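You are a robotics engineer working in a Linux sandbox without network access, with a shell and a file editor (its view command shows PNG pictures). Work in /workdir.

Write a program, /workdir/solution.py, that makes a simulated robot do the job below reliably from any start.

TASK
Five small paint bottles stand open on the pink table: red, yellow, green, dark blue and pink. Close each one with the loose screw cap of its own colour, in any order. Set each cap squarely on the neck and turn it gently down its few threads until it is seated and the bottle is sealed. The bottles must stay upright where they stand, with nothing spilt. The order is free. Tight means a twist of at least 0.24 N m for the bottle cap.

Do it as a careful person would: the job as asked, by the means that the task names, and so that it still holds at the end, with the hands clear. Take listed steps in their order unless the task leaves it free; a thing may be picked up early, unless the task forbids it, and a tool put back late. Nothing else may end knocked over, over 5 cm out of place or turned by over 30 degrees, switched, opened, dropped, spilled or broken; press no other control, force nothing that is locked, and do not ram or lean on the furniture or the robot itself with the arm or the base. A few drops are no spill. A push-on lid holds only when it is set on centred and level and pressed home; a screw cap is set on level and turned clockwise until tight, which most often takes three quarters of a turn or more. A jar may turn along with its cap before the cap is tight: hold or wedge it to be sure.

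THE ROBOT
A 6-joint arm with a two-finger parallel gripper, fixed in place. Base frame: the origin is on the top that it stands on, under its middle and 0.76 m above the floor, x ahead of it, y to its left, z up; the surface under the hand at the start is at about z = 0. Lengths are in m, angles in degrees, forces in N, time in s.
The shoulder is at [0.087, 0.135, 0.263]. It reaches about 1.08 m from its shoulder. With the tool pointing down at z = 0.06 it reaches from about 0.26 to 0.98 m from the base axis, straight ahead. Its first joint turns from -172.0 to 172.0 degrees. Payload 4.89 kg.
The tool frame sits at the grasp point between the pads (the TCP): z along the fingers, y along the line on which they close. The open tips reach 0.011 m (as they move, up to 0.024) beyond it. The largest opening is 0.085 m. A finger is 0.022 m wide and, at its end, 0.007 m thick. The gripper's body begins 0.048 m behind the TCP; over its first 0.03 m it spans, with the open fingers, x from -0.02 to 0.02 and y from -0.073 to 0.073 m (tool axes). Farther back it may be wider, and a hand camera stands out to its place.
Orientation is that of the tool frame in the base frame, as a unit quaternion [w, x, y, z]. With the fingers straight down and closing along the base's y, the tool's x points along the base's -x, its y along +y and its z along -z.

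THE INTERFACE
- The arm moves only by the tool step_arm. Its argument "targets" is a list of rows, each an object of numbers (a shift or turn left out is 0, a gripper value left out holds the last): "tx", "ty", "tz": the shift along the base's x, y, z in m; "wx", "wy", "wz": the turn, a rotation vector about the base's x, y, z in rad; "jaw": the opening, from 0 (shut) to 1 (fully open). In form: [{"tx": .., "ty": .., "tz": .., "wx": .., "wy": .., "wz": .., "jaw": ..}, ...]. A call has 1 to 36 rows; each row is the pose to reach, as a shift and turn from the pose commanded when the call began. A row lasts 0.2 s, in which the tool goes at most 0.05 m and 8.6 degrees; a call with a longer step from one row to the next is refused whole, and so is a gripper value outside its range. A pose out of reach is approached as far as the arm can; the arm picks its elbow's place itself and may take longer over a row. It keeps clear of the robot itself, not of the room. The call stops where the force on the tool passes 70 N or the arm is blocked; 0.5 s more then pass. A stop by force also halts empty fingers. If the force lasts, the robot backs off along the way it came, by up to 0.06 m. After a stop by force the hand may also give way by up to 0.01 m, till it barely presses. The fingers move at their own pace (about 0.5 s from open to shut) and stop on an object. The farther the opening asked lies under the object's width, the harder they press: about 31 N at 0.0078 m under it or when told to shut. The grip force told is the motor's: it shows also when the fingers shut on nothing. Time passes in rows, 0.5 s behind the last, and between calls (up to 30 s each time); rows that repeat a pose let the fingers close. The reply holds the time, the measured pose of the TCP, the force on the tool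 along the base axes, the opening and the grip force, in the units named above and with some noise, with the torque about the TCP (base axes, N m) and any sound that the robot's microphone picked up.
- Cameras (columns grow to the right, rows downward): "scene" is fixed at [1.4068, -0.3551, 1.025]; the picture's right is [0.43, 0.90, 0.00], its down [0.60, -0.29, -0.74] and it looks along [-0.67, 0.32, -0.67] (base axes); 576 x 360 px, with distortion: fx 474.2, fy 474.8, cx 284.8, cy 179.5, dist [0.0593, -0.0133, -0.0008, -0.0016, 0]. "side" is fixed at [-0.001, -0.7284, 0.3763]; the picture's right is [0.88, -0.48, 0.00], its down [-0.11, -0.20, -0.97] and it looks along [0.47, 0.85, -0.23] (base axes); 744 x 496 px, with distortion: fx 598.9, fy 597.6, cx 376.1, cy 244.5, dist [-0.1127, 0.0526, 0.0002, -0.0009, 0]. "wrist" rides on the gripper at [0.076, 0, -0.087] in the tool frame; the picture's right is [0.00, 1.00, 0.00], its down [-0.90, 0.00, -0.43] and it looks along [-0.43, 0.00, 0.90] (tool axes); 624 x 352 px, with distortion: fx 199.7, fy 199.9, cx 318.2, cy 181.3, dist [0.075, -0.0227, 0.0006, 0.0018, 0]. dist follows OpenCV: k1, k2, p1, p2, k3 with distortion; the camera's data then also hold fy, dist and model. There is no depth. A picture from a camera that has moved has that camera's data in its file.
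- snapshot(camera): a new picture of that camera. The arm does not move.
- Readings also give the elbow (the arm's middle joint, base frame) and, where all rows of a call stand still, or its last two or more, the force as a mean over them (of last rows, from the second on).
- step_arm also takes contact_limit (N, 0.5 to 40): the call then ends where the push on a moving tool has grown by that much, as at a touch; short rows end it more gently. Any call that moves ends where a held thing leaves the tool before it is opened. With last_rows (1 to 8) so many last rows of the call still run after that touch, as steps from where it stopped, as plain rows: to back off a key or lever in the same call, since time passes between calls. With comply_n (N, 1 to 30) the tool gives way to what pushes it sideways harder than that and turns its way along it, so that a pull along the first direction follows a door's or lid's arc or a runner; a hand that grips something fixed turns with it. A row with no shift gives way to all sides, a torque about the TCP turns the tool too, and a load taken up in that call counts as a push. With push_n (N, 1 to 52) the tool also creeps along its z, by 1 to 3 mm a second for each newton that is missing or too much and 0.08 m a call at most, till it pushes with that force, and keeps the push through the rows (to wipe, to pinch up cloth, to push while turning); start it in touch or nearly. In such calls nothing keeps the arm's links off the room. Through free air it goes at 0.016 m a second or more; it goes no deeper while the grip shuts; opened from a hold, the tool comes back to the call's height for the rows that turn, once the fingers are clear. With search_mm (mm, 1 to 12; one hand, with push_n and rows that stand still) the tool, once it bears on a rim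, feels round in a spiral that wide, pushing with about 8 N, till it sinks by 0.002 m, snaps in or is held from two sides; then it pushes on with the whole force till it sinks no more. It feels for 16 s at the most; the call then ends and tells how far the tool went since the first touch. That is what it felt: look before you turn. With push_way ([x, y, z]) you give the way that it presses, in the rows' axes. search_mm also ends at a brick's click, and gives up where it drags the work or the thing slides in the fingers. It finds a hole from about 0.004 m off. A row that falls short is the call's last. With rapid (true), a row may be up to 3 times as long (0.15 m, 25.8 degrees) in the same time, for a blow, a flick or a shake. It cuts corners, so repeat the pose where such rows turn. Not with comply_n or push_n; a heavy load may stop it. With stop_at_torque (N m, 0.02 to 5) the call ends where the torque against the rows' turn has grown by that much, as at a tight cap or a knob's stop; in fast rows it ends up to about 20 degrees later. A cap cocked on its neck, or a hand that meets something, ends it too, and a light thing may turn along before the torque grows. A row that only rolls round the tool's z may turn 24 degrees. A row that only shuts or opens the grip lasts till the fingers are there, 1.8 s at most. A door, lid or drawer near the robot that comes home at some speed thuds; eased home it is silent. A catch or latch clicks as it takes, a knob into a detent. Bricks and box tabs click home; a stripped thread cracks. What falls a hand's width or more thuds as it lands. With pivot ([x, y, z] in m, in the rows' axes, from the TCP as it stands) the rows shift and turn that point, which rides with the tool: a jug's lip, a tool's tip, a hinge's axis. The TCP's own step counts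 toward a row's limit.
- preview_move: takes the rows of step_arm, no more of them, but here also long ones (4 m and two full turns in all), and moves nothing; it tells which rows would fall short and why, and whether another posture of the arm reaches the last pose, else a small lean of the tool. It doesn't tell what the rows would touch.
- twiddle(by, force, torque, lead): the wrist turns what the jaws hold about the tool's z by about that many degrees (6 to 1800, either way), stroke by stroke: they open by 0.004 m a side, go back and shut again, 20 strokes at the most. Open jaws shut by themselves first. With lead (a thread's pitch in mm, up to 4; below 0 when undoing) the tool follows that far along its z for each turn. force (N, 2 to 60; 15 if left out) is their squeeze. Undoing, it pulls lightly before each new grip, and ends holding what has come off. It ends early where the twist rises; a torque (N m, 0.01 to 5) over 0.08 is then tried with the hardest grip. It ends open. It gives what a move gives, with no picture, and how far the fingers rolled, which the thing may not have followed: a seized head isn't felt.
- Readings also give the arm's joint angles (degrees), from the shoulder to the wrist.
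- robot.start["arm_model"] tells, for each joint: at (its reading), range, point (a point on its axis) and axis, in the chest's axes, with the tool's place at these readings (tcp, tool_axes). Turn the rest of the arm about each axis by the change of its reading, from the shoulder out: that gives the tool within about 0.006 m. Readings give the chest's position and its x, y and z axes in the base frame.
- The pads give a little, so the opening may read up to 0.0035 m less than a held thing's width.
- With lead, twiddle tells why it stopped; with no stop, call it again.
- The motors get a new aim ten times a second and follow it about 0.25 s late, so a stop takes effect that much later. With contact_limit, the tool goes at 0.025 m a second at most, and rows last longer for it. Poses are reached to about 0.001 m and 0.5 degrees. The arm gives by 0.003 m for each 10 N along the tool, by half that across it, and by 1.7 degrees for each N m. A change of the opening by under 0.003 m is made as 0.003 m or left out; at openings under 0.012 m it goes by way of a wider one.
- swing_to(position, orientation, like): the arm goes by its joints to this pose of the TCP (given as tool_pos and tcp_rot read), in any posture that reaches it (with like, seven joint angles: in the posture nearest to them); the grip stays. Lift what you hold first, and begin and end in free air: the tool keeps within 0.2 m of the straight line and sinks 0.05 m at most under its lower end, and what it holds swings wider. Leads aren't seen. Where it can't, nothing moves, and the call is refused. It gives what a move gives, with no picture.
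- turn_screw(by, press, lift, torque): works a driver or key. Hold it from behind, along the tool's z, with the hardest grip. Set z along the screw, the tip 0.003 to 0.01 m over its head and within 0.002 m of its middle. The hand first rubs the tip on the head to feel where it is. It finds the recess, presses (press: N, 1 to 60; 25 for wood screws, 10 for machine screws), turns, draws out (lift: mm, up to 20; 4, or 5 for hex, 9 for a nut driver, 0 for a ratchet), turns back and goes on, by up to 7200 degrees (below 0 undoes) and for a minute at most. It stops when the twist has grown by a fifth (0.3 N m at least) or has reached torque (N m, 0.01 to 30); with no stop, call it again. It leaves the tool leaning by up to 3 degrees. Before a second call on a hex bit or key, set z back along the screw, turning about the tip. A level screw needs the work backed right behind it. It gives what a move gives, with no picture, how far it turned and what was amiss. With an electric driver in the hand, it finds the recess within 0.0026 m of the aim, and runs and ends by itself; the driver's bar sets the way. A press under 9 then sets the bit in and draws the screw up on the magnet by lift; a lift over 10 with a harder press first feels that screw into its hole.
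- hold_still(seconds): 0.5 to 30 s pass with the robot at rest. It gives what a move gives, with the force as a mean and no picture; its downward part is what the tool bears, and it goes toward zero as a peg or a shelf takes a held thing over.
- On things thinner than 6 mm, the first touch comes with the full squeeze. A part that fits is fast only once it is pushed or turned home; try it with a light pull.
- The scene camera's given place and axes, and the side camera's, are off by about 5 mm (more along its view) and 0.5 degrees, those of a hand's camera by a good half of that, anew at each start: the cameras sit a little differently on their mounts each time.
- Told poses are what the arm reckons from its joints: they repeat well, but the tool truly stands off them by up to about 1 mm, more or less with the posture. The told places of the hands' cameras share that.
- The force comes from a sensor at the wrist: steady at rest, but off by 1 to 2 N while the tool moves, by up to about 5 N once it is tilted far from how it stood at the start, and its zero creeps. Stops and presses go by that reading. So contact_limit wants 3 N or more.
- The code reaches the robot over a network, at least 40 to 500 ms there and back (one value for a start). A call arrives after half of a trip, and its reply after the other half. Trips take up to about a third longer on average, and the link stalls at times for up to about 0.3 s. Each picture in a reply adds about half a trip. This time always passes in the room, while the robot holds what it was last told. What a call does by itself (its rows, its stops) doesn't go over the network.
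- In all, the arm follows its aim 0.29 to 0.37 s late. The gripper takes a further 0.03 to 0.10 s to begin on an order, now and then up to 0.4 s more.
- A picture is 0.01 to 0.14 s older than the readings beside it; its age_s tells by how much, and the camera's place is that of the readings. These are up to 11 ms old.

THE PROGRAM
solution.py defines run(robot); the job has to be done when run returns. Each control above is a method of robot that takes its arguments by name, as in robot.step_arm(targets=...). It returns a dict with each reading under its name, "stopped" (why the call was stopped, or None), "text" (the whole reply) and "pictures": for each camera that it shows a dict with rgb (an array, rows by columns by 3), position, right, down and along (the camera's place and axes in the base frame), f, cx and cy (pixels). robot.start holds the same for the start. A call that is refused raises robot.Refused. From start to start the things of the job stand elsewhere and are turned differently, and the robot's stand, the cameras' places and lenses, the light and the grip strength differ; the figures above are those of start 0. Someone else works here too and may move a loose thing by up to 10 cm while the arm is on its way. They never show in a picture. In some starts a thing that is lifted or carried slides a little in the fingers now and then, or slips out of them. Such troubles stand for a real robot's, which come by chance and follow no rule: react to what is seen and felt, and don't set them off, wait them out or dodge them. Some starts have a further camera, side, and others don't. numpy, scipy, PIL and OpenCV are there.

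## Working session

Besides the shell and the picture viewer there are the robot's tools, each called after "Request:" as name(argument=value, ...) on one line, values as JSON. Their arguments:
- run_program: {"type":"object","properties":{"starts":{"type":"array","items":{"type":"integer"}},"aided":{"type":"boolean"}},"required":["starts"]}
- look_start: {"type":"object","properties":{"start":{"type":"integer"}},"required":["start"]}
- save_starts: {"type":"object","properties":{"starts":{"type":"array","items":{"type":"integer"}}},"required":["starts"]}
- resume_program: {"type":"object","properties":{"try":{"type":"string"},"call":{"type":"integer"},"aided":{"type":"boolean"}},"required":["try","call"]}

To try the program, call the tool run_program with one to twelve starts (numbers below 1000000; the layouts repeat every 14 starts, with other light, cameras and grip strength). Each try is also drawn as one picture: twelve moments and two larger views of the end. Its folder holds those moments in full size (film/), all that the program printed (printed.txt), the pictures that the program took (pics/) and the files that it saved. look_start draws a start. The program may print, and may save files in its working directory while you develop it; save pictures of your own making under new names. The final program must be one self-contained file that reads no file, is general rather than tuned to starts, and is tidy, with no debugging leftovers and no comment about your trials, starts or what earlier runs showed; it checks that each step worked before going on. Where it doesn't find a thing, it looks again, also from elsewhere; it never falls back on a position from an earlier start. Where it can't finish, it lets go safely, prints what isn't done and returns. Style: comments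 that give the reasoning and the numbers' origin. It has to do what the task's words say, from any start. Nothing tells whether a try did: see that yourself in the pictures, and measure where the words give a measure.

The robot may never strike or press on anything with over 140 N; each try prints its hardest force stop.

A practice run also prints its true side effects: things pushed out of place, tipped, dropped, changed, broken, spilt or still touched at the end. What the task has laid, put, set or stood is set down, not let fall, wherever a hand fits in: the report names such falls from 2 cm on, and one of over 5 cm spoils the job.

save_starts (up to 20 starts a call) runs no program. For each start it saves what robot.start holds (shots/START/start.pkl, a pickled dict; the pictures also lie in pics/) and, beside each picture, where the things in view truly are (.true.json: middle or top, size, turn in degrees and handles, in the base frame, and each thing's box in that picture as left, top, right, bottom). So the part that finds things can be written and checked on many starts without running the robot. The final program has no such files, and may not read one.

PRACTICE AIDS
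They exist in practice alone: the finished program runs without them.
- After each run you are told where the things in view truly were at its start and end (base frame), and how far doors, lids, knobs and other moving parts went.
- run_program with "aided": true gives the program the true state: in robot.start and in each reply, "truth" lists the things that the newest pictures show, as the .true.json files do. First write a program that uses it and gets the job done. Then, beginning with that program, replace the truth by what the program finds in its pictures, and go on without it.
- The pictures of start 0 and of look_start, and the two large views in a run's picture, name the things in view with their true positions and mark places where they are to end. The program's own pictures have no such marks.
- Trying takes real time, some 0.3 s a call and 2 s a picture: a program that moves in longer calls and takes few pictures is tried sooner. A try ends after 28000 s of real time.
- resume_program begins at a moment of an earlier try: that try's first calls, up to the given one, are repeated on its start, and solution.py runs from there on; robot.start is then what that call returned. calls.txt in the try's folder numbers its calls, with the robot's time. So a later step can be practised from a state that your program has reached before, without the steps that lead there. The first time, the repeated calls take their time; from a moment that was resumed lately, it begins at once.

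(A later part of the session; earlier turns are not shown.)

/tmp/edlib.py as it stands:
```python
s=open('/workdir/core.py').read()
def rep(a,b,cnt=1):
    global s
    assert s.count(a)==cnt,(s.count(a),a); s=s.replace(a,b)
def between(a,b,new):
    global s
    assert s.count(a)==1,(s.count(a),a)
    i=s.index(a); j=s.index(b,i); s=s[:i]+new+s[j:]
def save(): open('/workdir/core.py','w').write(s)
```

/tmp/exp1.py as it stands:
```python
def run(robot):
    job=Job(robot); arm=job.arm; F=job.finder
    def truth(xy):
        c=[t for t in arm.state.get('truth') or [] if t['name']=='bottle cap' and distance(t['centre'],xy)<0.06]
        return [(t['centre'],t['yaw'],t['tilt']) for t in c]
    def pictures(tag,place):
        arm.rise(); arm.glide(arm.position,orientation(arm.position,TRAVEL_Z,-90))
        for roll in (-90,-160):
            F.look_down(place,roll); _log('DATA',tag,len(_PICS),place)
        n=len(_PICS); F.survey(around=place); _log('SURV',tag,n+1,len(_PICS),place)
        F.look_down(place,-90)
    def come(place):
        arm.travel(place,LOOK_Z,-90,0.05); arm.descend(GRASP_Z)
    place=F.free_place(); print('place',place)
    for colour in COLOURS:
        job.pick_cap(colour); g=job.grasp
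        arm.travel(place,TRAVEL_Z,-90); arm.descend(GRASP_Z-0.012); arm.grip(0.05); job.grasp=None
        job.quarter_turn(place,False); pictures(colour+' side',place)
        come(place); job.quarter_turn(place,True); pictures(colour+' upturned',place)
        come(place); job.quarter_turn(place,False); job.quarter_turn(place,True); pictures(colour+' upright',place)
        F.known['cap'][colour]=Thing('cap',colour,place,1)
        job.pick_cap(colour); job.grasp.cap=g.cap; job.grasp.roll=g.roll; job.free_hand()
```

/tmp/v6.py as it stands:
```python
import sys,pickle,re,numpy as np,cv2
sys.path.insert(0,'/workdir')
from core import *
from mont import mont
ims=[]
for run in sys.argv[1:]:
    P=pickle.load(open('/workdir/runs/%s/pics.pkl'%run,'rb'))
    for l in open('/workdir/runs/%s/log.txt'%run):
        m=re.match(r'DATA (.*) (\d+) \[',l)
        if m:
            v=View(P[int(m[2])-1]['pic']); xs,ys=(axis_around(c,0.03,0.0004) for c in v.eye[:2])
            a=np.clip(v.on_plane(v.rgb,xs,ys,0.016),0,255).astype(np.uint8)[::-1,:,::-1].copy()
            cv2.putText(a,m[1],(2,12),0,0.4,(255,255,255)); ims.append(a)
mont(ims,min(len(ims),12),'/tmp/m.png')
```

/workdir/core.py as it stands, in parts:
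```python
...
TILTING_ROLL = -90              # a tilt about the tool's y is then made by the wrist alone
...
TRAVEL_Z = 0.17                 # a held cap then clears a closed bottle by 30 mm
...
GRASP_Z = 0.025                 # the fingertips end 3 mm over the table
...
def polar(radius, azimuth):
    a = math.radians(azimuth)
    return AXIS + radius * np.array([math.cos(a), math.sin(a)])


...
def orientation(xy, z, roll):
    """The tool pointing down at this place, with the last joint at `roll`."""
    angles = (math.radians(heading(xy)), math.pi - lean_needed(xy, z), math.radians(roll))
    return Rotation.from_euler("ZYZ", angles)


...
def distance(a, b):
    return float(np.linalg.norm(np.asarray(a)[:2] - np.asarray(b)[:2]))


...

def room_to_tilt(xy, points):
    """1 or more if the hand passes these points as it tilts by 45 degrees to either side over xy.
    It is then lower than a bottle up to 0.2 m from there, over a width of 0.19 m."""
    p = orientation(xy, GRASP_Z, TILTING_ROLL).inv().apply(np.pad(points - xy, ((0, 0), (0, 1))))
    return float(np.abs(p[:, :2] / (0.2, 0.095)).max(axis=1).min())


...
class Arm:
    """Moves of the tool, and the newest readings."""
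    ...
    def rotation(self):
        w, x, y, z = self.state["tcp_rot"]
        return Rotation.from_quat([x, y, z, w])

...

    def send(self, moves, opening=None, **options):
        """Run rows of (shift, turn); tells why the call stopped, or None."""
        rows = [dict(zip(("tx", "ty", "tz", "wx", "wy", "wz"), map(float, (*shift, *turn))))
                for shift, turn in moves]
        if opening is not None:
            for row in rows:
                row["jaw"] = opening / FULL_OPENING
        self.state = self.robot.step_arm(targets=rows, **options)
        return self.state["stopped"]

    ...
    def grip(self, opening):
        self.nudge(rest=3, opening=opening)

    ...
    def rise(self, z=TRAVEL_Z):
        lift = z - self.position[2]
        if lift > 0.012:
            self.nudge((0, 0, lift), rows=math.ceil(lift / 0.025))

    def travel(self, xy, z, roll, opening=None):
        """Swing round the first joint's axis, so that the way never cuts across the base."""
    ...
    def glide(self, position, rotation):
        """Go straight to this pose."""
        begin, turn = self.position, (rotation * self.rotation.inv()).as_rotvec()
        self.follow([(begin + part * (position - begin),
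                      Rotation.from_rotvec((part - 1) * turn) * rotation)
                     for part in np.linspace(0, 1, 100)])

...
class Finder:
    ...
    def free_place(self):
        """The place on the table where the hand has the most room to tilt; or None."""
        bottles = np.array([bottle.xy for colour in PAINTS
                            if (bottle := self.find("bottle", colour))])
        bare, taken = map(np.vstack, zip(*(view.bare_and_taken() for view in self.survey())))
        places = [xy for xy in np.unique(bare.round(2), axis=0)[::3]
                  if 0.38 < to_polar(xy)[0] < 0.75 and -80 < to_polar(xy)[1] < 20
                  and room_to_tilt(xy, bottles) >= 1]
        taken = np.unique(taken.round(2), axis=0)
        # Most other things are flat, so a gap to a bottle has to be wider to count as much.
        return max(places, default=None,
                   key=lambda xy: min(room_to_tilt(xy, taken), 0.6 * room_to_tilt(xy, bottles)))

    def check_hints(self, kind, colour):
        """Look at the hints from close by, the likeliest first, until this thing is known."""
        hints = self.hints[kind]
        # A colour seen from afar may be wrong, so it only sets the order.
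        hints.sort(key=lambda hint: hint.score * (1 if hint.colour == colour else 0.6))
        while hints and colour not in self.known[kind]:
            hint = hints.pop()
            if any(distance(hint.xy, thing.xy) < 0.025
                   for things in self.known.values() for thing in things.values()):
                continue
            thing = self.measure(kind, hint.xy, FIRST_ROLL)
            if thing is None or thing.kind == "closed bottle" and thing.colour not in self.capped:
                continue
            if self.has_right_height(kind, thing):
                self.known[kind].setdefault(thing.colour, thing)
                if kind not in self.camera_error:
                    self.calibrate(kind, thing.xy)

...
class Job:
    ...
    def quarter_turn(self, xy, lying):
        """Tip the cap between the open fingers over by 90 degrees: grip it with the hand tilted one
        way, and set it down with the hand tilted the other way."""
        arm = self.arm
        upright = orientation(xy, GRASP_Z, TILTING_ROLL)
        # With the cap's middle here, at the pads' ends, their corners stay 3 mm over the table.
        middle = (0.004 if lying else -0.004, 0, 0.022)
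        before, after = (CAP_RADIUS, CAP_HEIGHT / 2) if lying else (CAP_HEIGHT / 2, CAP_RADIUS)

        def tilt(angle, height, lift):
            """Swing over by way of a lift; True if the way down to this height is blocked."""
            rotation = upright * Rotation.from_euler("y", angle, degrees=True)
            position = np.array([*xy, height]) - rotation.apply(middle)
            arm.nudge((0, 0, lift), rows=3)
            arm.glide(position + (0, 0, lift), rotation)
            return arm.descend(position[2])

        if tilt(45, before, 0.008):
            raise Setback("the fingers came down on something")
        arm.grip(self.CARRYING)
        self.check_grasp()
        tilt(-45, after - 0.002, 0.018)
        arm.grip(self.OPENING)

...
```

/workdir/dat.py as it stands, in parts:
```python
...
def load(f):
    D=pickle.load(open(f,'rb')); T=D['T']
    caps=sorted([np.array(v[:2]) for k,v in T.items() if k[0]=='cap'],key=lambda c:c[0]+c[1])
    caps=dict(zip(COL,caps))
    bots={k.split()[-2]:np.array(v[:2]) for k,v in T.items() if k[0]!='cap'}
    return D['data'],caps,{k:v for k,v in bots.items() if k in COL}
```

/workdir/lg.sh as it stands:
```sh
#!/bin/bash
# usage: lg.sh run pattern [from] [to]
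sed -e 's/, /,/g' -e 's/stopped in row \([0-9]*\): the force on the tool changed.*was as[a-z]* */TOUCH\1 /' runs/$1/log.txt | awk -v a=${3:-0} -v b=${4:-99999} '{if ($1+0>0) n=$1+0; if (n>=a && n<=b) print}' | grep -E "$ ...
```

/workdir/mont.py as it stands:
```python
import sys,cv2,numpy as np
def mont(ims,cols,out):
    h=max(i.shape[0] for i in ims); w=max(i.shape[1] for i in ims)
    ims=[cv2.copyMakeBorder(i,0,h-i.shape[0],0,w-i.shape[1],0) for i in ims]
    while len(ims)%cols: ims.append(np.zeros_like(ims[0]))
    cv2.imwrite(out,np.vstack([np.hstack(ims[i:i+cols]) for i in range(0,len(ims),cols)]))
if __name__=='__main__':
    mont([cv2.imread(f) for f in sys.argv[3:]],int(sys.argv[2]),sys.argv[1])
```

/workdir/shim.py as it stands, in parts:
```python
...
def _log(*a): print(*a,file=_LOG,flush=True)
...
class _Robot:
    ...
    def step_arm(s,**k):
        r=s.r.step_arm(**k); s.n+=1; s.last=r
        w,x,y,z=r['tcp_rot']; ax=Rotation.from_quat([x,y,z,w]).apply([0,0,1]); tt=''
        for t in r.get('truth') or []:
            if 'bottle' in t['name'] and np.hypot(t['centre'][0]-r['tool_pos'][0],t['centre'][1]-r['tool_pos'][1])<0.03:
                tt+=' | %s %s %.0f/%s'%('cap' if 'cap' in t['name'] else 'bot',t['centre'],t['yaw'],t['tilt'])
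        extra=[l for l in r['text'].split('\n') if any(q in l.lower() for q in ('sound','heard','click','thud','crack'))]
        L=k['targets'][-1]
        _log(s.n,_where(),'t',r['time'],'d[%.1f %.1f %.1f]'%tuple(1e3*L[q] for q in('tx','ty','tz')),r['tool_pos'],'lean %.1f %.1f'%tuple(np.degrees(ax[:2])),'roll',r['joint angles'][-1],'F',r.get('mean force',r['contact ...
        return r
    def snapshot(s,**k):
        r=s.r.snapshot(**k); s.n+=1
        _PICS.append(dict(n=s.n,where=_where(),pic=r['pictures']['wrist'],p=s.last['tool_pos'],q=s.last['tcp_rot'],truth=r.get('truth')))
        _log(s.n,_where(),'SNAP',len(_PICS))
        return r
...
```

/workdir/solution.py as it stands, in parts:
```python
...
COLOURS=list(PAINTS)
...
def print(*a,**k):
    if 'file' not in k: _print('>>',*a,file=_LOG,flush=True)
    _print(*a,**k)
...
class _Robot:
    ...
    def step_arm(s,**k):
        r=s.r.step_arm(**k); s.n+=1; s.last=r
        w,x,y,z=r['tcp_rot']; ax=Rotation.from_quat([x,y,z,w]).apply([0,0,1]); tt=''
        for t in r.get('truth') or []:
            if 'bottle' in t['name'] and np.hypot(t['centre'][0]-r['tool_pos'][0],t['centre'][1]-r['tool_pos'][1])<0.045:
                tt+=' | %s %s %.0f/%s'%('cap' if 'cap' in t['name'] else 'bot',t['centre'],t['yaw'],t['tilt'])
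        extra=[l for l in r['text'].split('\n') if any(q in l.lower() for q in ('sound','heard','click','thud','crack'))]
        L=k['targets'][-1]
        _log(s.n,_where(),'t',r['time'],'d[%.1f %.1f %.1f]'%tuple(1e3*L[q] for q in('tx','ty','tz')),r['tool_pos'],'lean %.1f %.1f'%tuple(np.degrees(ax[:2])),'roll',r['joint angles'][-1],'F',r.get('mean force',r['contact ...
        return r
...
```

```bash
cd /workdir && for s in 68 73 76; do echo == $s; W=300 ./lg.sh 026_start$s 'quarter_turn|DATA|^[0-9]+ (grip|descend) ' | sed -e 's/quarter_turn\///' -e 's/ t [0-9.]* d\[[^]]*\]//' -e 's/ T \[[^]]*\]//' -e 's/ lean.*roll / r/' | cut -c1-170 | tail -19; done
```

```text
== 68
192 tilt/descend [0.1437,-0.4801,0.0393] r-105.2 F [0.8,0.8,0.6] w 0.0277 20.9 TOUCH  | cap [0.148,-0.48,0.012] 169/160
193 grip [0.1437,-0.4801,0.0393] r-105.2 F [0.46,1.22,0.21] w 0.0504 0.1   | cap [0.144,-0.478,0.008] 168/180
DATA dark blue upturned 74 [ 0.15 -0.48]
DATA dark blue upturned 75 [ 0.15 -0.48]
215 descend [0.1502,-0.4805,0.0249] r-89.8 F [0.7,0.4,0.6] w 0.0504 0.1   | cap [0.144,-0.478,0.008] 168/180
216 tilt [0.1502,-0.4806,0.0329] r-89.8 F [0.8,0.2,0.0] w 0.0504 0.0   | cap [0.144,-0.478,0.008] 168/180
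217 tilt/glide [0.163,-0.4812,0.0341] r-62.1 F [2.4,-1.3,1.9] w 0.0504 0.0   | cap [0.144,-0.478,0.008] 168/180
218 tilt/descend [0.1631,-0.481,0.0267] r-62.1 F [2.4,-1.2,2.4] w 0.0504 0.1   | cap [0.144,-0.478,0.008] 168/180
219 grip [0.1632,-0.481,0.0269] r-62.0 F [2.37,-1.13,2.37] w 0.0272 17.2   | cap [0.144,-0.48,0.008] 169/180
220 tilt [0.1628,-0.4801,0.0445] r-62.1 F [2.3,-1.5,1.8] w 0.0272 17.1   | cap [0.144,-0.479,0.026] 169/180
221 tilt/glide [0.1381,-0.4793,0.043] r-105.4 F [0.7,1.0,0.3] w 0.0272 17.3   | cap [0.149,-0.48,0.019] 158/110
222 tilt/descend [0.1377,-0.4794,0.04] r-105.4 F [0.3,1.2,0.2] w 0.0272 17.2 TOUCH  | cap [0.149,-0.481,0.016] 157/110
223 tilt/descend [0.1378,-0.4794,0.0399] r-105.4 F [0.6,1.3,0.3] w 0.0272 16.9 TOUCH  | cap [0.149,-0.481,0.016] 156/109
224 grip [0.1379,-0.4794,0.0399] r-105.4 F [0.48,1.26,0.31] w 0.0504 0.0   | cap [0.141,-0.488,0.014] 87/90
225 tilt [0.138,-0.4795,0.0445] r-105.4 F [0.3,0.8,-0.2] w 0.0504 0.1   | cap [0.141,-0.488,0.014] 87/90
226 tilt/glide [0.1695,-0.4824,0.0346] r-61.4 F [1.96,-1.12,1.99] w 0.0504 0.1   | cap [0.141,-0.488,0.014] 87/90
227 tilt/descend [0.1681,-0.4816,0.0266] r-61.5 F [2.3,-1.3,2.2] w 0.0504 0.1   | cap [0.141,-0.488,0.014] 87/90
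228 grip [0.1681,-0.4816,0.0266] r-61.5 F [2.29,-1.28,1.99] w 0.0232 0.0  
229 check_grasp/grip [0.1681,-0.4816,0.0265] r-61.5 F [2.25,-1.26,1.92] w 0.0 24.9  
== 73
222 tilt/glide [0.3275,-0.2941,0.035] r-55.7 F [-2.3,-1.6,-0.4] w 0.0496 0.0   | cap [0.309,-0.297,0.014] -70/90
223 tilt/descend [0.3275,-0.294,0.0268] r-55.7 F [-2.7,-1.9,0.5] w 0.0496 0.0   | cap [0.309,-0.297,0.014] -70/90
224 grip [0.3275,-0.294,0.0269] r-55.7 F [-2.37,-1.63,0.66] w 0.0273 20.8   | cap [0.309,-0.3,0.014] -72/91
225 tilt [0.3276,-0.2937,0.0443] r-55.7 F [-1.5,-2.4,-0.7] w 0.0273 20.4   | cap [0.309,-0.3,0.031] -72/91
226 tilt/glide [0.2983,-0.3042,0.0426] r-127.8 F [-1.1,3.0,0.9] w 0.0273 20.6   | cap [0.31,-0.299,0.023] -28/2
227 tilt/descend [0.2983,-0.3041,0.0279] r-127.8 F [-0.8,2.9,1.1] w 0.0273 20.8 TOUCH  | cap [0.31,-0.299,0.008] -28/2
228 tilt/descend [0.2983,-0.3041,0.0279] r-127.8 F [-1.2,2.8,1.3] w 0.0273 20.3 TOUCH  | cap [0.31,-0.299,0.008] -28/2
229 grip [0.2983,-0.3041,0.0278] r-127.8 F [-1.03,2.92,0.87] w 0.0504 0.2   | cap [0.31,-0.299,0.008] -29/0
DATA dark blue upright 83 [ 0.31 -0.3 ]
DATA dark blue upright 84 [ 0.31 -0.3 ]
286 descend [0.31,-0.3003,0.1463] r-90.6 F [-1.1,-0.2,0.3] w 0.0229 0.0 stopped in row 6: the held thing left the tool; the commanded pose is now the measured one  | cap 
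287 descend [0.3104,-0.3001,0.0242] r-90.6 F [-0.9,0.0,2.2] w 0.0229 0.0 TOUCH  | cap [0.297,-0.262,0.008] 47/180
288 descend [0.3104,-0.3002,0.0242] r-90.6 F [-1.1,0.0,1.4] w 0.0229 0.1 TOUCH  | cap [0.297,-0.262,0.008] 47/180
289 grip [0.3104,-0.3001,0.0242] r-90.6 F [-1.1,0.21,1.03] w 0.05 0.0  
290 tilt [0.3102,-0.3004,0.0325] r-90.6 F [-0.4,0.1,0.6] w 0.05 0.2  
291 tilt/glide [0.3218,-0.2958,0.0336] r-56.9 F [-2.3,-1.9,-0.1] w 0.05 0.0  
292 tilt/descend [0.3216,-0.2959,0.0271] r-56.9 F [-2.7,-1.9,0.3] w 0.05 0.1  
293 grip [0.3216,-0.2959,0.027] r-56.9 F [-2.52,-1.77,0.37] w 0.0239 0.1  
294 check_grasp/grip [0.3216,-0.2959,0.027] r-56.9 F [-2.51,-1.8,0.39] w 0.0 27.4  
== 76
151 descend [0.1603,-0.4805,0.0333] r-89.6 F [1.0,0.4,-0.6] w 0.0276 20.0 TOUCH  | cap [0.158,-0.481,0.008] -55/0
152 grip [0.1603,-0.4805,0.0333] r-89.6 F [0.95,0.46,-0.91] w 0.0504 0.2   | cap [0.158,-0.481,0.008] -55/0
153 tilt [0.1603,-0.4803,0.041] r-89.6 F [0.5,1.1,-0.9] w 0.0504 0.0   | cap [0.158,-0.481,0.008] -55/0
154 tilt/glide [0.1727,-0.4807,0.0346] r-62.4 F [0.7,1.1,-3.4] w 0.0504 0.0   | cap [0.158,-0.481,0.008] -55/0
155 tilt/descend [0.1727,-0.4807,0.0262] r-62.4 F [1.0,0.4,-3.6] w 0.0504 0.0   | cap [0.158,-0.481,0.008] -55/0
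156 grip [0.1728,-0.4807,0.0262] r-62.3 F [1.1,0.38,-3.26] w 0.0276 20.5   | cap [0.158,-0.48,0.008] -55/0
157 tilt [0.1729,-0.4807,0.0444] r-62.4 F [1.4,0.1,-3.7] w 0.0276 19.9   | cap [0.158,-0.48,0.026] -55/0
158 tilt/glide [0.1478,-0.4794,0.0434] r-107.2 F [-0.4,0.4,1.0] w 0.0276 19.8   | cap [0.161,-0.481,0.024] -80/72
159 tilt/descend [0.1477,-0.4793,0.0348] r-107.2 F [-0.3,1.6,1.6] w 0.0276 20.0 TOUCH  | cap [0.161,-0.481,0.016] -80/72
160 tilt/descend [0.1476,-0.4793,0.0348] r-107.2 F [-0.3,1.4,1.7] w 0.0276 19.7 TOUCH  | cap [0.161,-0.481,0.016] -80/72
161 grip [0.1476,-0.4793,0.0348] r-107.2 F [-0.45,1.64,1.17] w 0.0504 0.0   | cap [0.129,-0.484,0.008] -107/180
DATA dark blue side 63 [ 0.16 -0.48]
DATA dark blue side 64 [ 0.16 -0.48]
185 descend [0.1594,-0.4799,0.0256] r-90.2 F [0.7,0.9,-0.3] w 0.0504 0.1   | cap [0.129,-0.484,0.008] -107/180
186 tilt [0.1597,-0.4797,0.0332] r-90.2 F [0.8,0.9,-0.7] w 0.0504 0.1   | cap [0.129,-0.484,0.008] -107/180
187 tilt/glide [0.1782,-0.4814,0.0344] r-61.3 F [0.5,0.2,-3.7] w 0.0504 0.1  
188 tilt/descend [0.1783,-0.4814,0.0271] r-61.4 F [1.0,0.7,-3.2] w 0.0504 0.0  
189 grip [0.1783,-0.4814,0.0271] r-61.4 F [1.25,0.73,-3.2] w 0.0234 0.0  
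190 check_grasp/grip [0.1783,-0.4814,0.0271] r-61.4 F [1.21,0.72,-3.22] w 0.0 32.4  
```

```bash
cd /workdir && python3 - <<'E'
import pickle,glob
f=sorted(glob.glob('shots/*/start.pkl'))[0]
s=pickle.load(open(f,'rb')); 
import pprint; pprint.pprint(s['arm_model'],width=170,compact=True)
E
cat > /tmp/exp2.py <<'E'

def run(robot):
    arm=Arm(robot); R=robot
    arm.grip(0.05)
    for r,az in ((0.48,-79),(0.48,-70),(0.48,-60),(0.40,-50),(0.40,-65),(0.6,-75),(0.40,15),(0.74,5)):
        xy=polar(r,az); arm.travel(xy,0.2,-90); out=[]
        for a in (45,-45):
            rot=orientation(xy,GRASP_Z,-90)*Rotation.from_euler('y',a,degrees=True)
            turn=(rot*arm.rotation.inv()).as_rotvec()
            rows=[dict(tz=-0.174),dict(tz=-0.174,wx=turn[0],wy=turn[1],wz=turn[2])]
            print(r,az,a,R.preview_move(targets=[{k:float(v) for k,v in d.items()} for d in rows])['text'][:330])
E
cat core.py /tmp/exp2.py > solution.py; grep -n "^19[0-2] \|^22[0-3] " runs/026_start68/calls.txt | cut -c1-300
```

```text
{'at': [-11.4, 7.41, 0.0, 106.17, 113.54, 90.01, -11.4],
 'axis': [[0.0, 0.0, 1.0], [0.1977, 0.9803, 0.0], [0.0, 0.0, 0.0], [0.1977, 0.9803, 0.0], [-0.1977, -0.9803, 0.0], [-0.9803, 0.1977, 0.0007], [-0.0008, 0.0, -1.0]],
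 'point': [[0.06, 0.0, 0.0], [0.0873, 0.1353, 0.0], [0.0873, 0.1353, 0.0], [0.1151, -0.004, 0.4215], [0.4673, -0.075, 0.2647], [0.4924, 0.0495, 0.2647],
           [0.5903, 0.0297, 0.1646]],
 'range': [[-170.0, 170.0], [-95.0, 112.0], [0.0, 0.0], [2.0, 164.0], [-66.0, 273.0], [-170.0, 170.0], [-175.0, 175.0]],
 'slides': [False, False, False, False, False, False, False],
 'tcp': [0.5902, 0.0297, 0.0226],
 'tool_axes': [[-1.0, 0.0, 0.0008], [0.0, 1.0, 0.0], [-0.0008, 0.0, -1.0]]}
190:190 352.1 s step_arm
191:191 353.8 s step_arm
192:192 355.0 s step_arm
220:220 410.8 s step_arm
221:221 414.1 s step_arm
222:222 415.7 s step_arm
223:223 417.0 s step_arm
```

Request:
run_program(starts=[68], aided=true)

```text
start 68: the program ran to its end; ended at 29 s after 26 calls; force stops 0; side effects: none; picture: runs/027_start68/film.png
truly, at the start (base frame, m): bottle of green watercolour middle [0.524, 0.214, 0.055], turned -30.0 degrees; bottle of red watercolour middle [0.514, -0.121, 0.055], turned 125.0 degrees; bottle of yellow watercolour middle [0.443, -0.25, 0.055], turned -65.0 degrees; bottle of dark blue watercolour middle [0.287, -0.371, 0.055], turned -21.0 degrees; bottle of pink watercolour middle [0.915, 0.294, 0.055], turned -10.0 degrees; innermost cup of the lying stack middle [0.26, -0.002, 0.03], turned -13.0 degrees; stacked paper cup middle [0.261, 0.003, 0.029], turned 175.0 degrees; stacked paper cup middle [0.262, 0.009, 0.028], turned 154.0 degrees; bottle cap middle [0.516, -0.233, 0.008], turned 45.0 degrees; stacked paper cup middle [0.263, 0.014, 0.027], turned -20.0 degrees; stacked paper cup middle [0.264, 0.02, 0.027], turned -5.0 degrees; stacked paper cup middle [0.265, 0.025, 0.026], turned -159.0 degrees; stacked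 paper cup middle [0.266, 0.03, 0.025], turned 169.0 degrees; bottle cap middle [0.622, -0.127, 0.008], turned 45.0 degrees; scalloped card middle [0.405, 0.111, 0.001], turned 20.0 degrees; blue-hub syringe middle [0.227, -0.199, 0.005], turned 149.0 degrees
truly, at the end (base frame, m): bottle of green watercolour middle [0.524, 0.214, 0.055], turned -30.0 degrees; bottle of red watercolour middle [0.514, -0.121, 0.055], turned 125.0 degrees; bottle of yellow watercolour middle [0.443, -0.25, 0.055], turned -65.0 degrees; bottle of dark blue watercolour middle [0.287, -0.371, 0.055], turned -21.0 degrees; bottle of pink watercolour middle [0.915, 0.294, 0.055], turned -10.0 degrees; bottle cap middle [0.834, 0.085, 0.008], turned 45.0 degrees; bottle cap middle [0.728, -0.021, 0.008], turned 45.0 degrees; green-hub syringe middle [0.725, 0.257, 0.005], turned -49.0 degrees; green-hub syringe plunger middle [0.749, 0.277, 0.006], slid to -0.0 (shut 0.0, open 0.053); needle guard middle [0.677, 0.257, 0.005], turned -42.0 degrees; yellow-hub syringe middle [0.703, 0.286, 0.005], turned -42.0 degrees; bottle cap middle [0.622, -0.127, 0.008], turned 45.0 degrees; yellow-hub syringe plunger middle [0.741, 0.328, 0.007], slid to 0.0255 (shut 0.0, open 0.053); needle guard middle [0.847, 0.382, 0.003], turned 115.0 degrees; blank scalloped card middle [0.632, 0.352, 0.001], turned -155.0 degrees; sponge middle [0.834, 0.453, 0.016]
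truly, parts that move: blue-hub syringe plunger slides from 0 (shut) to 53 (open) mm: 30.6 at the start, 30.6 to 30.6 on the way, 30.6 at the end; green-hub syringe plunger slides from 0 (shut) to 53 (open) mm: -0 at the start, -0 to -0 on the way, -0 at the end; yellow-hub syringe plunger slides from 0 (shut) to 53 (open) mm: 25.5 at the start, 25.5 to 25.5 on the way, 25.5 at the end
0.48 -79 45 every row is in reach
0.48 -79 -45 would fall short: row 2 (row 2: the arm would meet the robot's body; short by 0.0 m and 14.0 degrees; no clear posture reaches the last pose from here; it does with the tool turned by [1.0, 15.0, 0.0] degrees about the base axes)
0.48 -70 45 every row is in reach
0.48 -70 -45 every row is in reach
0.48 -60 45 every row is in reach
0.48 -60 -45 every row is in reach
0.4 -50 45 every row is in reach
0.4 -50 -45 every row is in reach
0.4 -65 45 every row is in reach
0.4 -65 -45 would fall short: row 2 (row 2: the arm would meet the robot's body; short by 0.0 m and 5.0 degrees; no clear posture reaches the last pose from here; it does with the tool turned by [-1.0, 15.0, 0.0] degrees about the base axes)
0.6 -75 45 every row is in reach
0.6 -75 -45 every row is in reach
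0.4 15 45 every row is in reach
0.4 15 -45 every row is in reach
0.74 5 45 every row is in reach
0.74 5 -45 every row is in reach
```

```bash
cd /workdir && cat > /tmp/ed.py <<'E'
exec(open('/tmp/edlib.py').read())
between('''        # Most other things are flat''','''
    def check_hints''','''        # Most other things are flat, so a gap to a bottle has to be wider to count as much.
        places.sort(key=lambda xy: -min(room_to_tilt(xy, taken), 0.6 * room_to_tilt(xy, bottles)))
        while places:
            best = places[0]
            self.arm.travel(best, TRAVEL_Z, TILTING_ROLL)
            if self.arm.reaches([(np.array([*best, GRASP_Z]), tilted(best, angle))
                                 for angle in (0, 50, -50)]):
                return best
            places = [xy for xy in places if distance(xy, best) > 0.04]
        return None
''')
rep('''def room_to_tilt(xy, points):''','''def tilted(xy, angle):
    """The tool at the table, tilted about its y; a rising angle lifts the camera."""
    return orientation(xy, GRASP_Z, TILTING_ROLL) * Rotation.from_euler("y", angle, degrees=True)


def room_to_tilt(xy, points):''')
rep('''p = orientation(xy, GRASP_Z, TILTING_ROLL).inv().apply(''','''p = tilted(xy, 0).inv().apply(''')
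rep('''        upright = orientation(xy, GRASP_Z, TILTING_ROLL)
''','')
rep('''upright * Rotation.from_euler("y", angle, degrees=True)
            position''','''tilted(xy, angle)
            position''')
between('''    def send(self, moves''','''        if opening is not None:''','''    @staticmethod
    def rows(moves):
        return [dict(zip(("tx", "ty", "tz", "wx", "wy", "wz"), map(float, (*shift, *turn))))
                for shift, turn in moves]

    def reaches(self, poses):
        """Whether the arm could go through these (position, rotation) from where it stands."""
        moves = [(p - self.position, (r * self.rotation.inv()).as_rotvec()) for p, r in poses]
        return "fall short" not in self.robot.preview_move(targets=self.rows(moves))["text"]

    def send(self, moves, opening=None, **options):
        """Run rows of (shift, turn); tells why the call stopped, or None."""
        rows = self.rows(moves)
''')
save()
E
python3 /tmp/ed.py && python3 - <<'E'
s=open('/workdir/shim.py').read()
s=s.replace("    def snapshot(s,**k):","    def preview_move(s,**k):\n        r=s.r.preview_move(**k); s.n+=1; _log(s.n,'PREVIEW',r['text'][:150]); return r\n    def snapshot(s,**k):").replace("r['tool_pos'][1])<0.03","r['tool_pos'][1])<0.045")
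open('/workdir/shim.py','w').write(s)
s=open('/tmp/exp1.py').read()
a=s.index("    for colour in COLOURS:")
body=s[a:].split('\n')[1:]
s=s[:a]+"    for colour in COLOURS:\n      try:\n"+'\n'.join(body)+"""      except Setback as e:
        print(colour,e); arm.grip(0.05); job.grasp=None; arm.rise(); arm.glide(arm.position,orientation(arm.position,TRAVEL_Z,-90)); place=F.free_place()
"""
open('/tmp/exp1.py','w').write(s)
E
(cat core.py; echo "COLOURS=list(PAINTS)"; cat /tmp/exp1.py shim.py) > solution.py; python3 -c "import ast;ast.parse(open('/workdir/solution.py').read())"
```

```text
(no output)
```

Request:
run_program(starts=[68,76], aided=true)

```text
start 68: the program ran to its end; ended at 1668 s after 810 calls; force stops 0; side effects: none; picture: runs/028_start68/film.png
truly, at the start (base frame, m): bottle of green watercolour middle [0.524, 0.214, 0.055], turned -30.0 degrees; bottle of red watercolour middle [0.514, -0.121, 0.055], turned 125.0 degrees; bottle of yellow watercolour middle [0.443, -0.25, 0.055], turned -65.0 degrees; bottle of dark blue watercolour middle [0.287, -0.371, 0.055], turned -21.0 degrees; bottle of pink watercolour middle [0.915, 0.294, 0.055], turned -10.0 degrees; innermost cup of the lying stack middle [0.26, -0.002, 0.03], turned -13.0 degrees; stacked paper cup middle [0.261, 0.003, 0.029], turned 175.0 degrees; stacked paper cup middle [0.262, 0.009, 0.028], turned 154.0 degrees; bottle cap middle [0.516, -0.233, 0.008], turned 45.0 degrees; stacked paper cup middle [0.263, 0.014, 0.027], turned -20.0 degrees; stacked paper cup middle [0.264, 0.02, 0.027], turned -5.0 degrees; stacked paper cup middle [0.265, 0.025, 0.026], turned -159.0 degrees; stacked paper cup middle [0.266, 0.03, 0.025], turned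 169.0 degrees; bottle cap middle [0.622, -0.127, 0.008], turned 45.0 degrees; scalloped card middle [0.405, 0.111, 0.001], turned 20.0 degrees; blue-hub syringe middle [0.227, -0.199, 0.005], turned 149.0 degrees
truly, at the end (base frame, m): bottle of green watercolour middle [0.524, 0.214, 0.055], turned -30.0 degrees; bottle of red watercolour middle [0.514, -0.121, 0.055], turned 125.0 degrees; bottle of yellow watercolour middle [0.443, -0.25, 0.055], turned -65.0 degrees; bottle of dark blue watercolour middle [0.287, -0.371, 0.055], turned -21.0 degrees; bottle of pink watercolour middle [0.915, 0.294, 0.055], turned -10.0 degrees; bottle cap middle [0.732, -0.021, 0.008], turned -4.0 degrees; needle guard middle [0.677, 0.257, 0.005], turned -42.0 degrees; bottle cap middle [0.56, -0.037, 0.008], turned 33.0 degrees; green-hub syringe middle [0.725, 0.257, 0.005], turned -49.0 degrees; green-hub syringe plunger middle [0.749, 0.277, 0.006], slid to -0.0 (shut 0.0, open 0.053); yellow-hub syringe middle [0.703, 0.286, 0.005], turned -42.0 degrees; bottle cap middle [0.624, -0.127, 0.008], turned -22.0 degrees; yellow-hub syringe plunger middle [0.741, 0.328, 0.007], slid to 0.0255 (shut 0.0, open 0.053); scalloped card middle [0.405, 0.111, 0.001], turned 20.0 degrees; blank scalloped card middle [0.632, 0.352, 0.001], turned -155.0 degrees; spare paper cup middle [0.516, 0.41, 0.029], turned 65.0 degrees
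truly, parts that move: blue-hub syringe plunger slides from 0 (shut) to 53 (open) mm: 30.6 at the start, 30.6 to 30.6 on the way, 30.6 at the end; turntable plate turns from 0 (shut) to 360 (open) degrees: -0 at the start, -0 to -0 on the way, -0 at the end; green-hub syringe plunger slides from 0 (shut) to 53 (open) mm: -0 at the start, -0 to -0 on the way, -0 at the end; yellow-hub syringe plunger slides from 0 (shut) to 53 (open) mm: 25.5 at the start, 25.5 to 25.5 on the way, 25.5 at the end
place [0.65 0.09]
red a move was cut short (stopped in row 12: the held thing left the tool; the commanded pose is now the measured one)
pink the cap slipped out

start 76: the program ran to its end; ended at 1484 s after 787 calls; force stops 0; side effects: green bottle/cap on the floor; picture: runs/028_start76/film.png
truly, at the start (base frame, m): bottle of green watercolour middle [0.74, 0.004, 0.055], turned 128.0 degrees; bottle of red watercolour middle [0.462, -0.189, 0.055], turned -142.0 degrees; bottle of yellow watercolour middle [0.384, -0.144, 0.055], turned -118.0 degrees; bottle of dark blue watercolour middle [0.148, -0.354, 0.055], turned -73.0 degrees; bottle of pink watercolour middle [0.583, 0.057, 0.055], turned 110.0 degrees; bottle cap middle [0.375, -0.375, 0.008], turned 45.0 degrees; blue-hub syringe plunger middle [0.159, -0.288, 0.007], slid to 0.0306 (shut 0.0, open 0.053); blue-hub syringe middle [0.191, -0.235, 0.005], turned 149.0 degrees; bottle cap middle [0.481, -0.269, 0.008], turned 45.0 degrees; needle guard middle [0.094, -0.307, 0.003], turned 115.0 degrees; cocktail stick middle [0.121, -0.192, 0.001], turned 145.0 degrees; cocktail stick middle [0.096, -0.177, 0.001], turned 152.0 degrees
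truly, at the end (base frame, m): bottle of green watercolour middle [0.74, 0.004, 0.055], turned 128.0 degrees; bottle of red watercolour middle [0.462, -0.189, 0.055], turned -142.0 degrees; bottle of yellow watercolour middle [0.384, -0.144, 0.055], turned -118.0 degrees; bottle of dark blue watercolour middle [0.148, -0.354, 0.055], turned -73.0 degrees; bottle of pink watercolour middle [0.583, 0.057, 0.055], turned 110.0 degrees; bottle cap middle [0.8, 0.057, 0.008], turned -11.0 degrees; green-hub syringe middle [0.69, 0.221, 0.005], turned -49.0 degrees; green-hub syringe plunger middle [0.714, 0.242, 0.006], slid to -0.0 (shut 0.0, open 0.053); needle guard middle [0.641, 0.221, 0.005], turned -42.0 degrees; yellow-hub syringe middle [0.668, 0.25, 0.005], turned -42.0 degrees; yellow-hub syringe plunger middle [0.706, 0.293, 0.007], slid to 0.0255 (shut 0.0, open 0.053); bottle cap middle [0.585, -0.163, 0.008], turned -1.0 degrees; blank scalloped card middle [0.596, 0.317, 0.001], turned -155.0 degrees
truly, parts that move: blue-hub syringe plunger slides from 0 (shut) to 53 (open) mm: 30.6 at the start, 30.6 to 30.6 on the way, 30.6 at the end; turntable plate turns from 0 (shut) to 360 (open) degrees: -0 at the start, -0 to -0 on the way, -0 at the end; green-hub syringe plunger slides from 0 (shut) to 53 (open) mm: -0 at the start, -0 to -0 on the way, -0 at the end; yellow-hub syringe plunger slides from 0 (shut) to 53 (open) mm: 25.5 at the start, 25.5 to 25.5 on the way, 25.5 at the end
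place [ 0.19 -0.47]
green a move was cut short (stopped in row 7: the held thing left the tool; the commanded pose is now the measured one)
```

```bash
cd /workdir && grep -n -B4 -A2 "left the tool" runs/028_start68/log.txt runs/028_start76/log.txt runs/026_start73/log.txt | sed -e 's/runs\/02._//' -e 's/log.txt.[0-9]*.//' -e 's/ T \[[^]]*\]//' -e 's/ lean.*roll / r/' -e 's/, /,/g' -e 's/the commanded pose is now the measured one//' | cut -c1-230; grep -h "PREVIEW" runs/028_*/log.txt | cut -c1-120; python3 /tmp/v6.py 028_start68 028_start76
```

```text
start68/282 pick_cap/descend t 564.2 d[0.0 0.0 -20.1] [0.5174,-0.2309,0.0246] r100.2 F [0.8,0.7,0.2] w 0.0496 0.0   | cap [0.516,-0.233,0.008] 45/0
start68/283 pick_cap/grip t 566.0 d[0.0 0.0 0.0] [0.5173,-0.2308,0.0246] r100.2 F [0.81,0.78,0.66] w 0.0272 20.9   | cap [0.516,-0.233,0.008] 45/0
start68/284 pick_cap/rise t 568.1 d[0.0 0.0 145.4] [0.5173,-0.2307,0.17] r100.2 F [1.0,0.9,-0.1] w 0.0272 20.7   | cap [0.515,-0.233,0.153] 45/0
start68/285 travel t 573.5 d[97.4 161.2 0.0] [0.615,-0.0696,0.17] r-5.1 F [0.6,0.7,0.2] w 0.0272 20.9   | cap [0.617,-0.07,0.153] 171/0
start68/286 travel t 576.5 d[35.3 159.5 0.0] [0.6422,0.0282,0.1699] r-58.2 F [0.8,0.6,0.0] w 0.0232 0.0 stopped in row 12: the held thing left the tool; the commanded pose is now the measured on  heard: thud
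start68/>> red a move was cut short (stopped in row 12: the held thing left the tool; )
start68/287 grip t 578.8 d[0.0 0.0 0.0] [0.6423,0.0283,0.1699] r-58.3 F [0.71,0.24,0.17] w 0.0501 0.0  
start68/288 glide t 581.1 d[0.0 0.0 0.0] [0.6424,0.0284,0.1698] r-90.0 F [0.5,0.8,0.0] w 0.0501 0.1  
--
start68/747 pick_cap/descend t 1558.5 d[0.0 0.0 -115.3] [0.1995,-0.4902,0.0452] r-160.3 F [1.5,1.0,-0.3] w 0.0504 0.1   | cap [0.198,-0.491,0.008] -101/0
start68/748 pick_cap/settle/travel t 1559.8 d[0.1 0.1 -0.2] [0.1995,-0.4902,0.0451] r-160.2 F [1.4,0.5,-1.0] w 0.0504 0.1   | cap [0.198,-0.491,0.008] -101/0
start68/749 pick_cap/descend t 1562.8 d[0.0 0.0 -20.1] [0.2,-0.4902,0.0244] r-160.1 F [0.5,0.4,-0.2] w 0.0504 0.1   | cap [0.198,-0.491,0.008] -101/0
start68/750 pick_cap/grip t 1564.8 d[0.0 0.0 0.0] [0.2,-0.4902,0.0245] r-160.1 F [0.75,0.46,-0.47] w 0.0277 20.3   | cap [0.2,-0.491,0.008] -101/0
start68/751 pick_cap/rise t 1566.4 d[0.0 0.0 145.5] [0.2,-0.49,0.1137] r-160.1 F [0.7,1.0,-0.9] w 0.0232 0.1 stopped in row 4: the held thing left the tool;   | cap [0.2,-0.492,0.008] -99/0
start68/752 pick_cap/check_grasp/grip t 1568.3 d[0.0 0.0 0.0] [0.2,-0.49,0.114] r-160.1 F [0.76,0.77,-0.86] w 0.0 26.7   | cap [0.2,-0.492,0.008] -99/0
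start68/>> pink the cap slipped out
--
start76/579 pick_cap/settle/travel t 1096.7 d[0.3 0.3 0.2] [0.6925,-0.0554,0.0447] r-75.1 F [0.0,0.1,0.3] w 0.0497 0.1   | cap [0.693,-0.057,0.008] 45/0
start76/580 pick_cap/descend t 1099.4 d[0.0 0.0 -19.7] [0.6928,-0.0553,0.0253] r-75.1 F [0.4,0.2,0.2] w 0.0497 0.1   | cap [0.693,-0.057,0.008] 45/0
start76/581 pick_cap/grip t 1101.1 d[0.0 0.0 0.0] [0.6928,-0.0553,0.0252] r-75.1 F [0.05,0.29,0.08] w 0.0276 19.2   | cap [0.692,-0.056,0.008] 45/0
start76/582 pick_cap/rise t 1103.0 d[0.0 0.0 144.8] [0.6929,-0.0555,0.1699] r-75.1 F [0.8,-0.2,-0.5] w 0.0276 19.1   | cap [0.692,-0.056,0.153] 45/0
start76/583 travel t 1105.1 d[-502.9 -414.5 0.1] [0.6066,-0.2368,0.1703] r-79.2 F [-0.4,0.8,-0.5] w 0.0231 0.1 stopped in row 7: the held thing left the tool;   heard: thud
start76/>> green a move was cut short (stopped in row 7: the held thing left the tool; )
start76/584 grip t 1107.0 d[0.0 0.0 0.0] [0.6067,-0.2367,0.1703] r-79.2 F [-0.49,0.71,-0.38] w 0.0504 0.0   heard: thud
start76/585 glide t 1108.3 d[0.0 0.0 0.0] [0.6067,-0.2367,0.1701] r-90.1 F [-0.9,0.3,-0.3] w 0.0504 0.1  
--
start73/282 pick_cap/descend t 501.2 d[0.0 0.0 -19.9] [0.4797,-0.269,0.0248] r-119.8 F [-1.5,0.0,0.7] w 0.0496 0.0   | cap [0.481,-0.269,0.008] 45/0
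start73/283 pick_cap/grip t 503.1 d[0.0 0.0 0.0] [0.4798,-0.2691,0.025] r-119.4 F [-1.52,0.26,0.77] w 0.0269 19.4   | cap [0.48,-0.268,0.008] 45/0
start73/284 pick_cap/rise t 505.0 d[0.0 0.0 145.0] [0.4795,-0.2692,0.1705] r-119.4 F [-0.5,0.7,0.0] w 0.0269 19.6   | cap [0.479,-0.268,0.153] 45/0
start73/285 travel t 507.7 d[-169.5 -30.8 -0.5] [0.3099,-0.3001,0.1695] r-90.6 F [-1.0,-0.4,0.4] w 0.0269 19.5   | cap [0.31,-0.3,0.152] -6/0
start73/286 descend t 509.3 d[0.0 0.0 -156.5] [0.31,-0.3003,0.1463] r-90.6 F [-1.1,-0.2,0.3] w 0.0229 0.0 stopped in row 6: the held thing left the tool;   | cap [0.301,-0.274,0.014] 46/167 heard: thud
start73/287 descend t 517.0 d[0.0 0.0 -133.3] [0.3104,-0.3001,0.0242] r-90.6 F [-0.9,0.0,2.2] w 0.0229 0.0 TOUCH  | cap [0.297,-0.262,0.008] 47/180
start73/288 descend t 518.1 d[0.0 0.0 -11.2] [0.3104,-0.3002,0.0242] r-90.6 F [-1.1,0.0,1.4] w 0.0229 0.1 TOUCH  | cap [0.297,-0.262,0.008] 47/180
123 PREVIEW every row is in reach
344 PREVIEW every row is in reach
810 PREVIEW every row is in reach
129 PREVIEW would fall short: row 3 (row 3: the arm would meet the robot's body; short by 0.0 m and 13.0 degrees; no cle
131 PREVIEW every row is in reach
639 PREVIEW every row is in reach
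```

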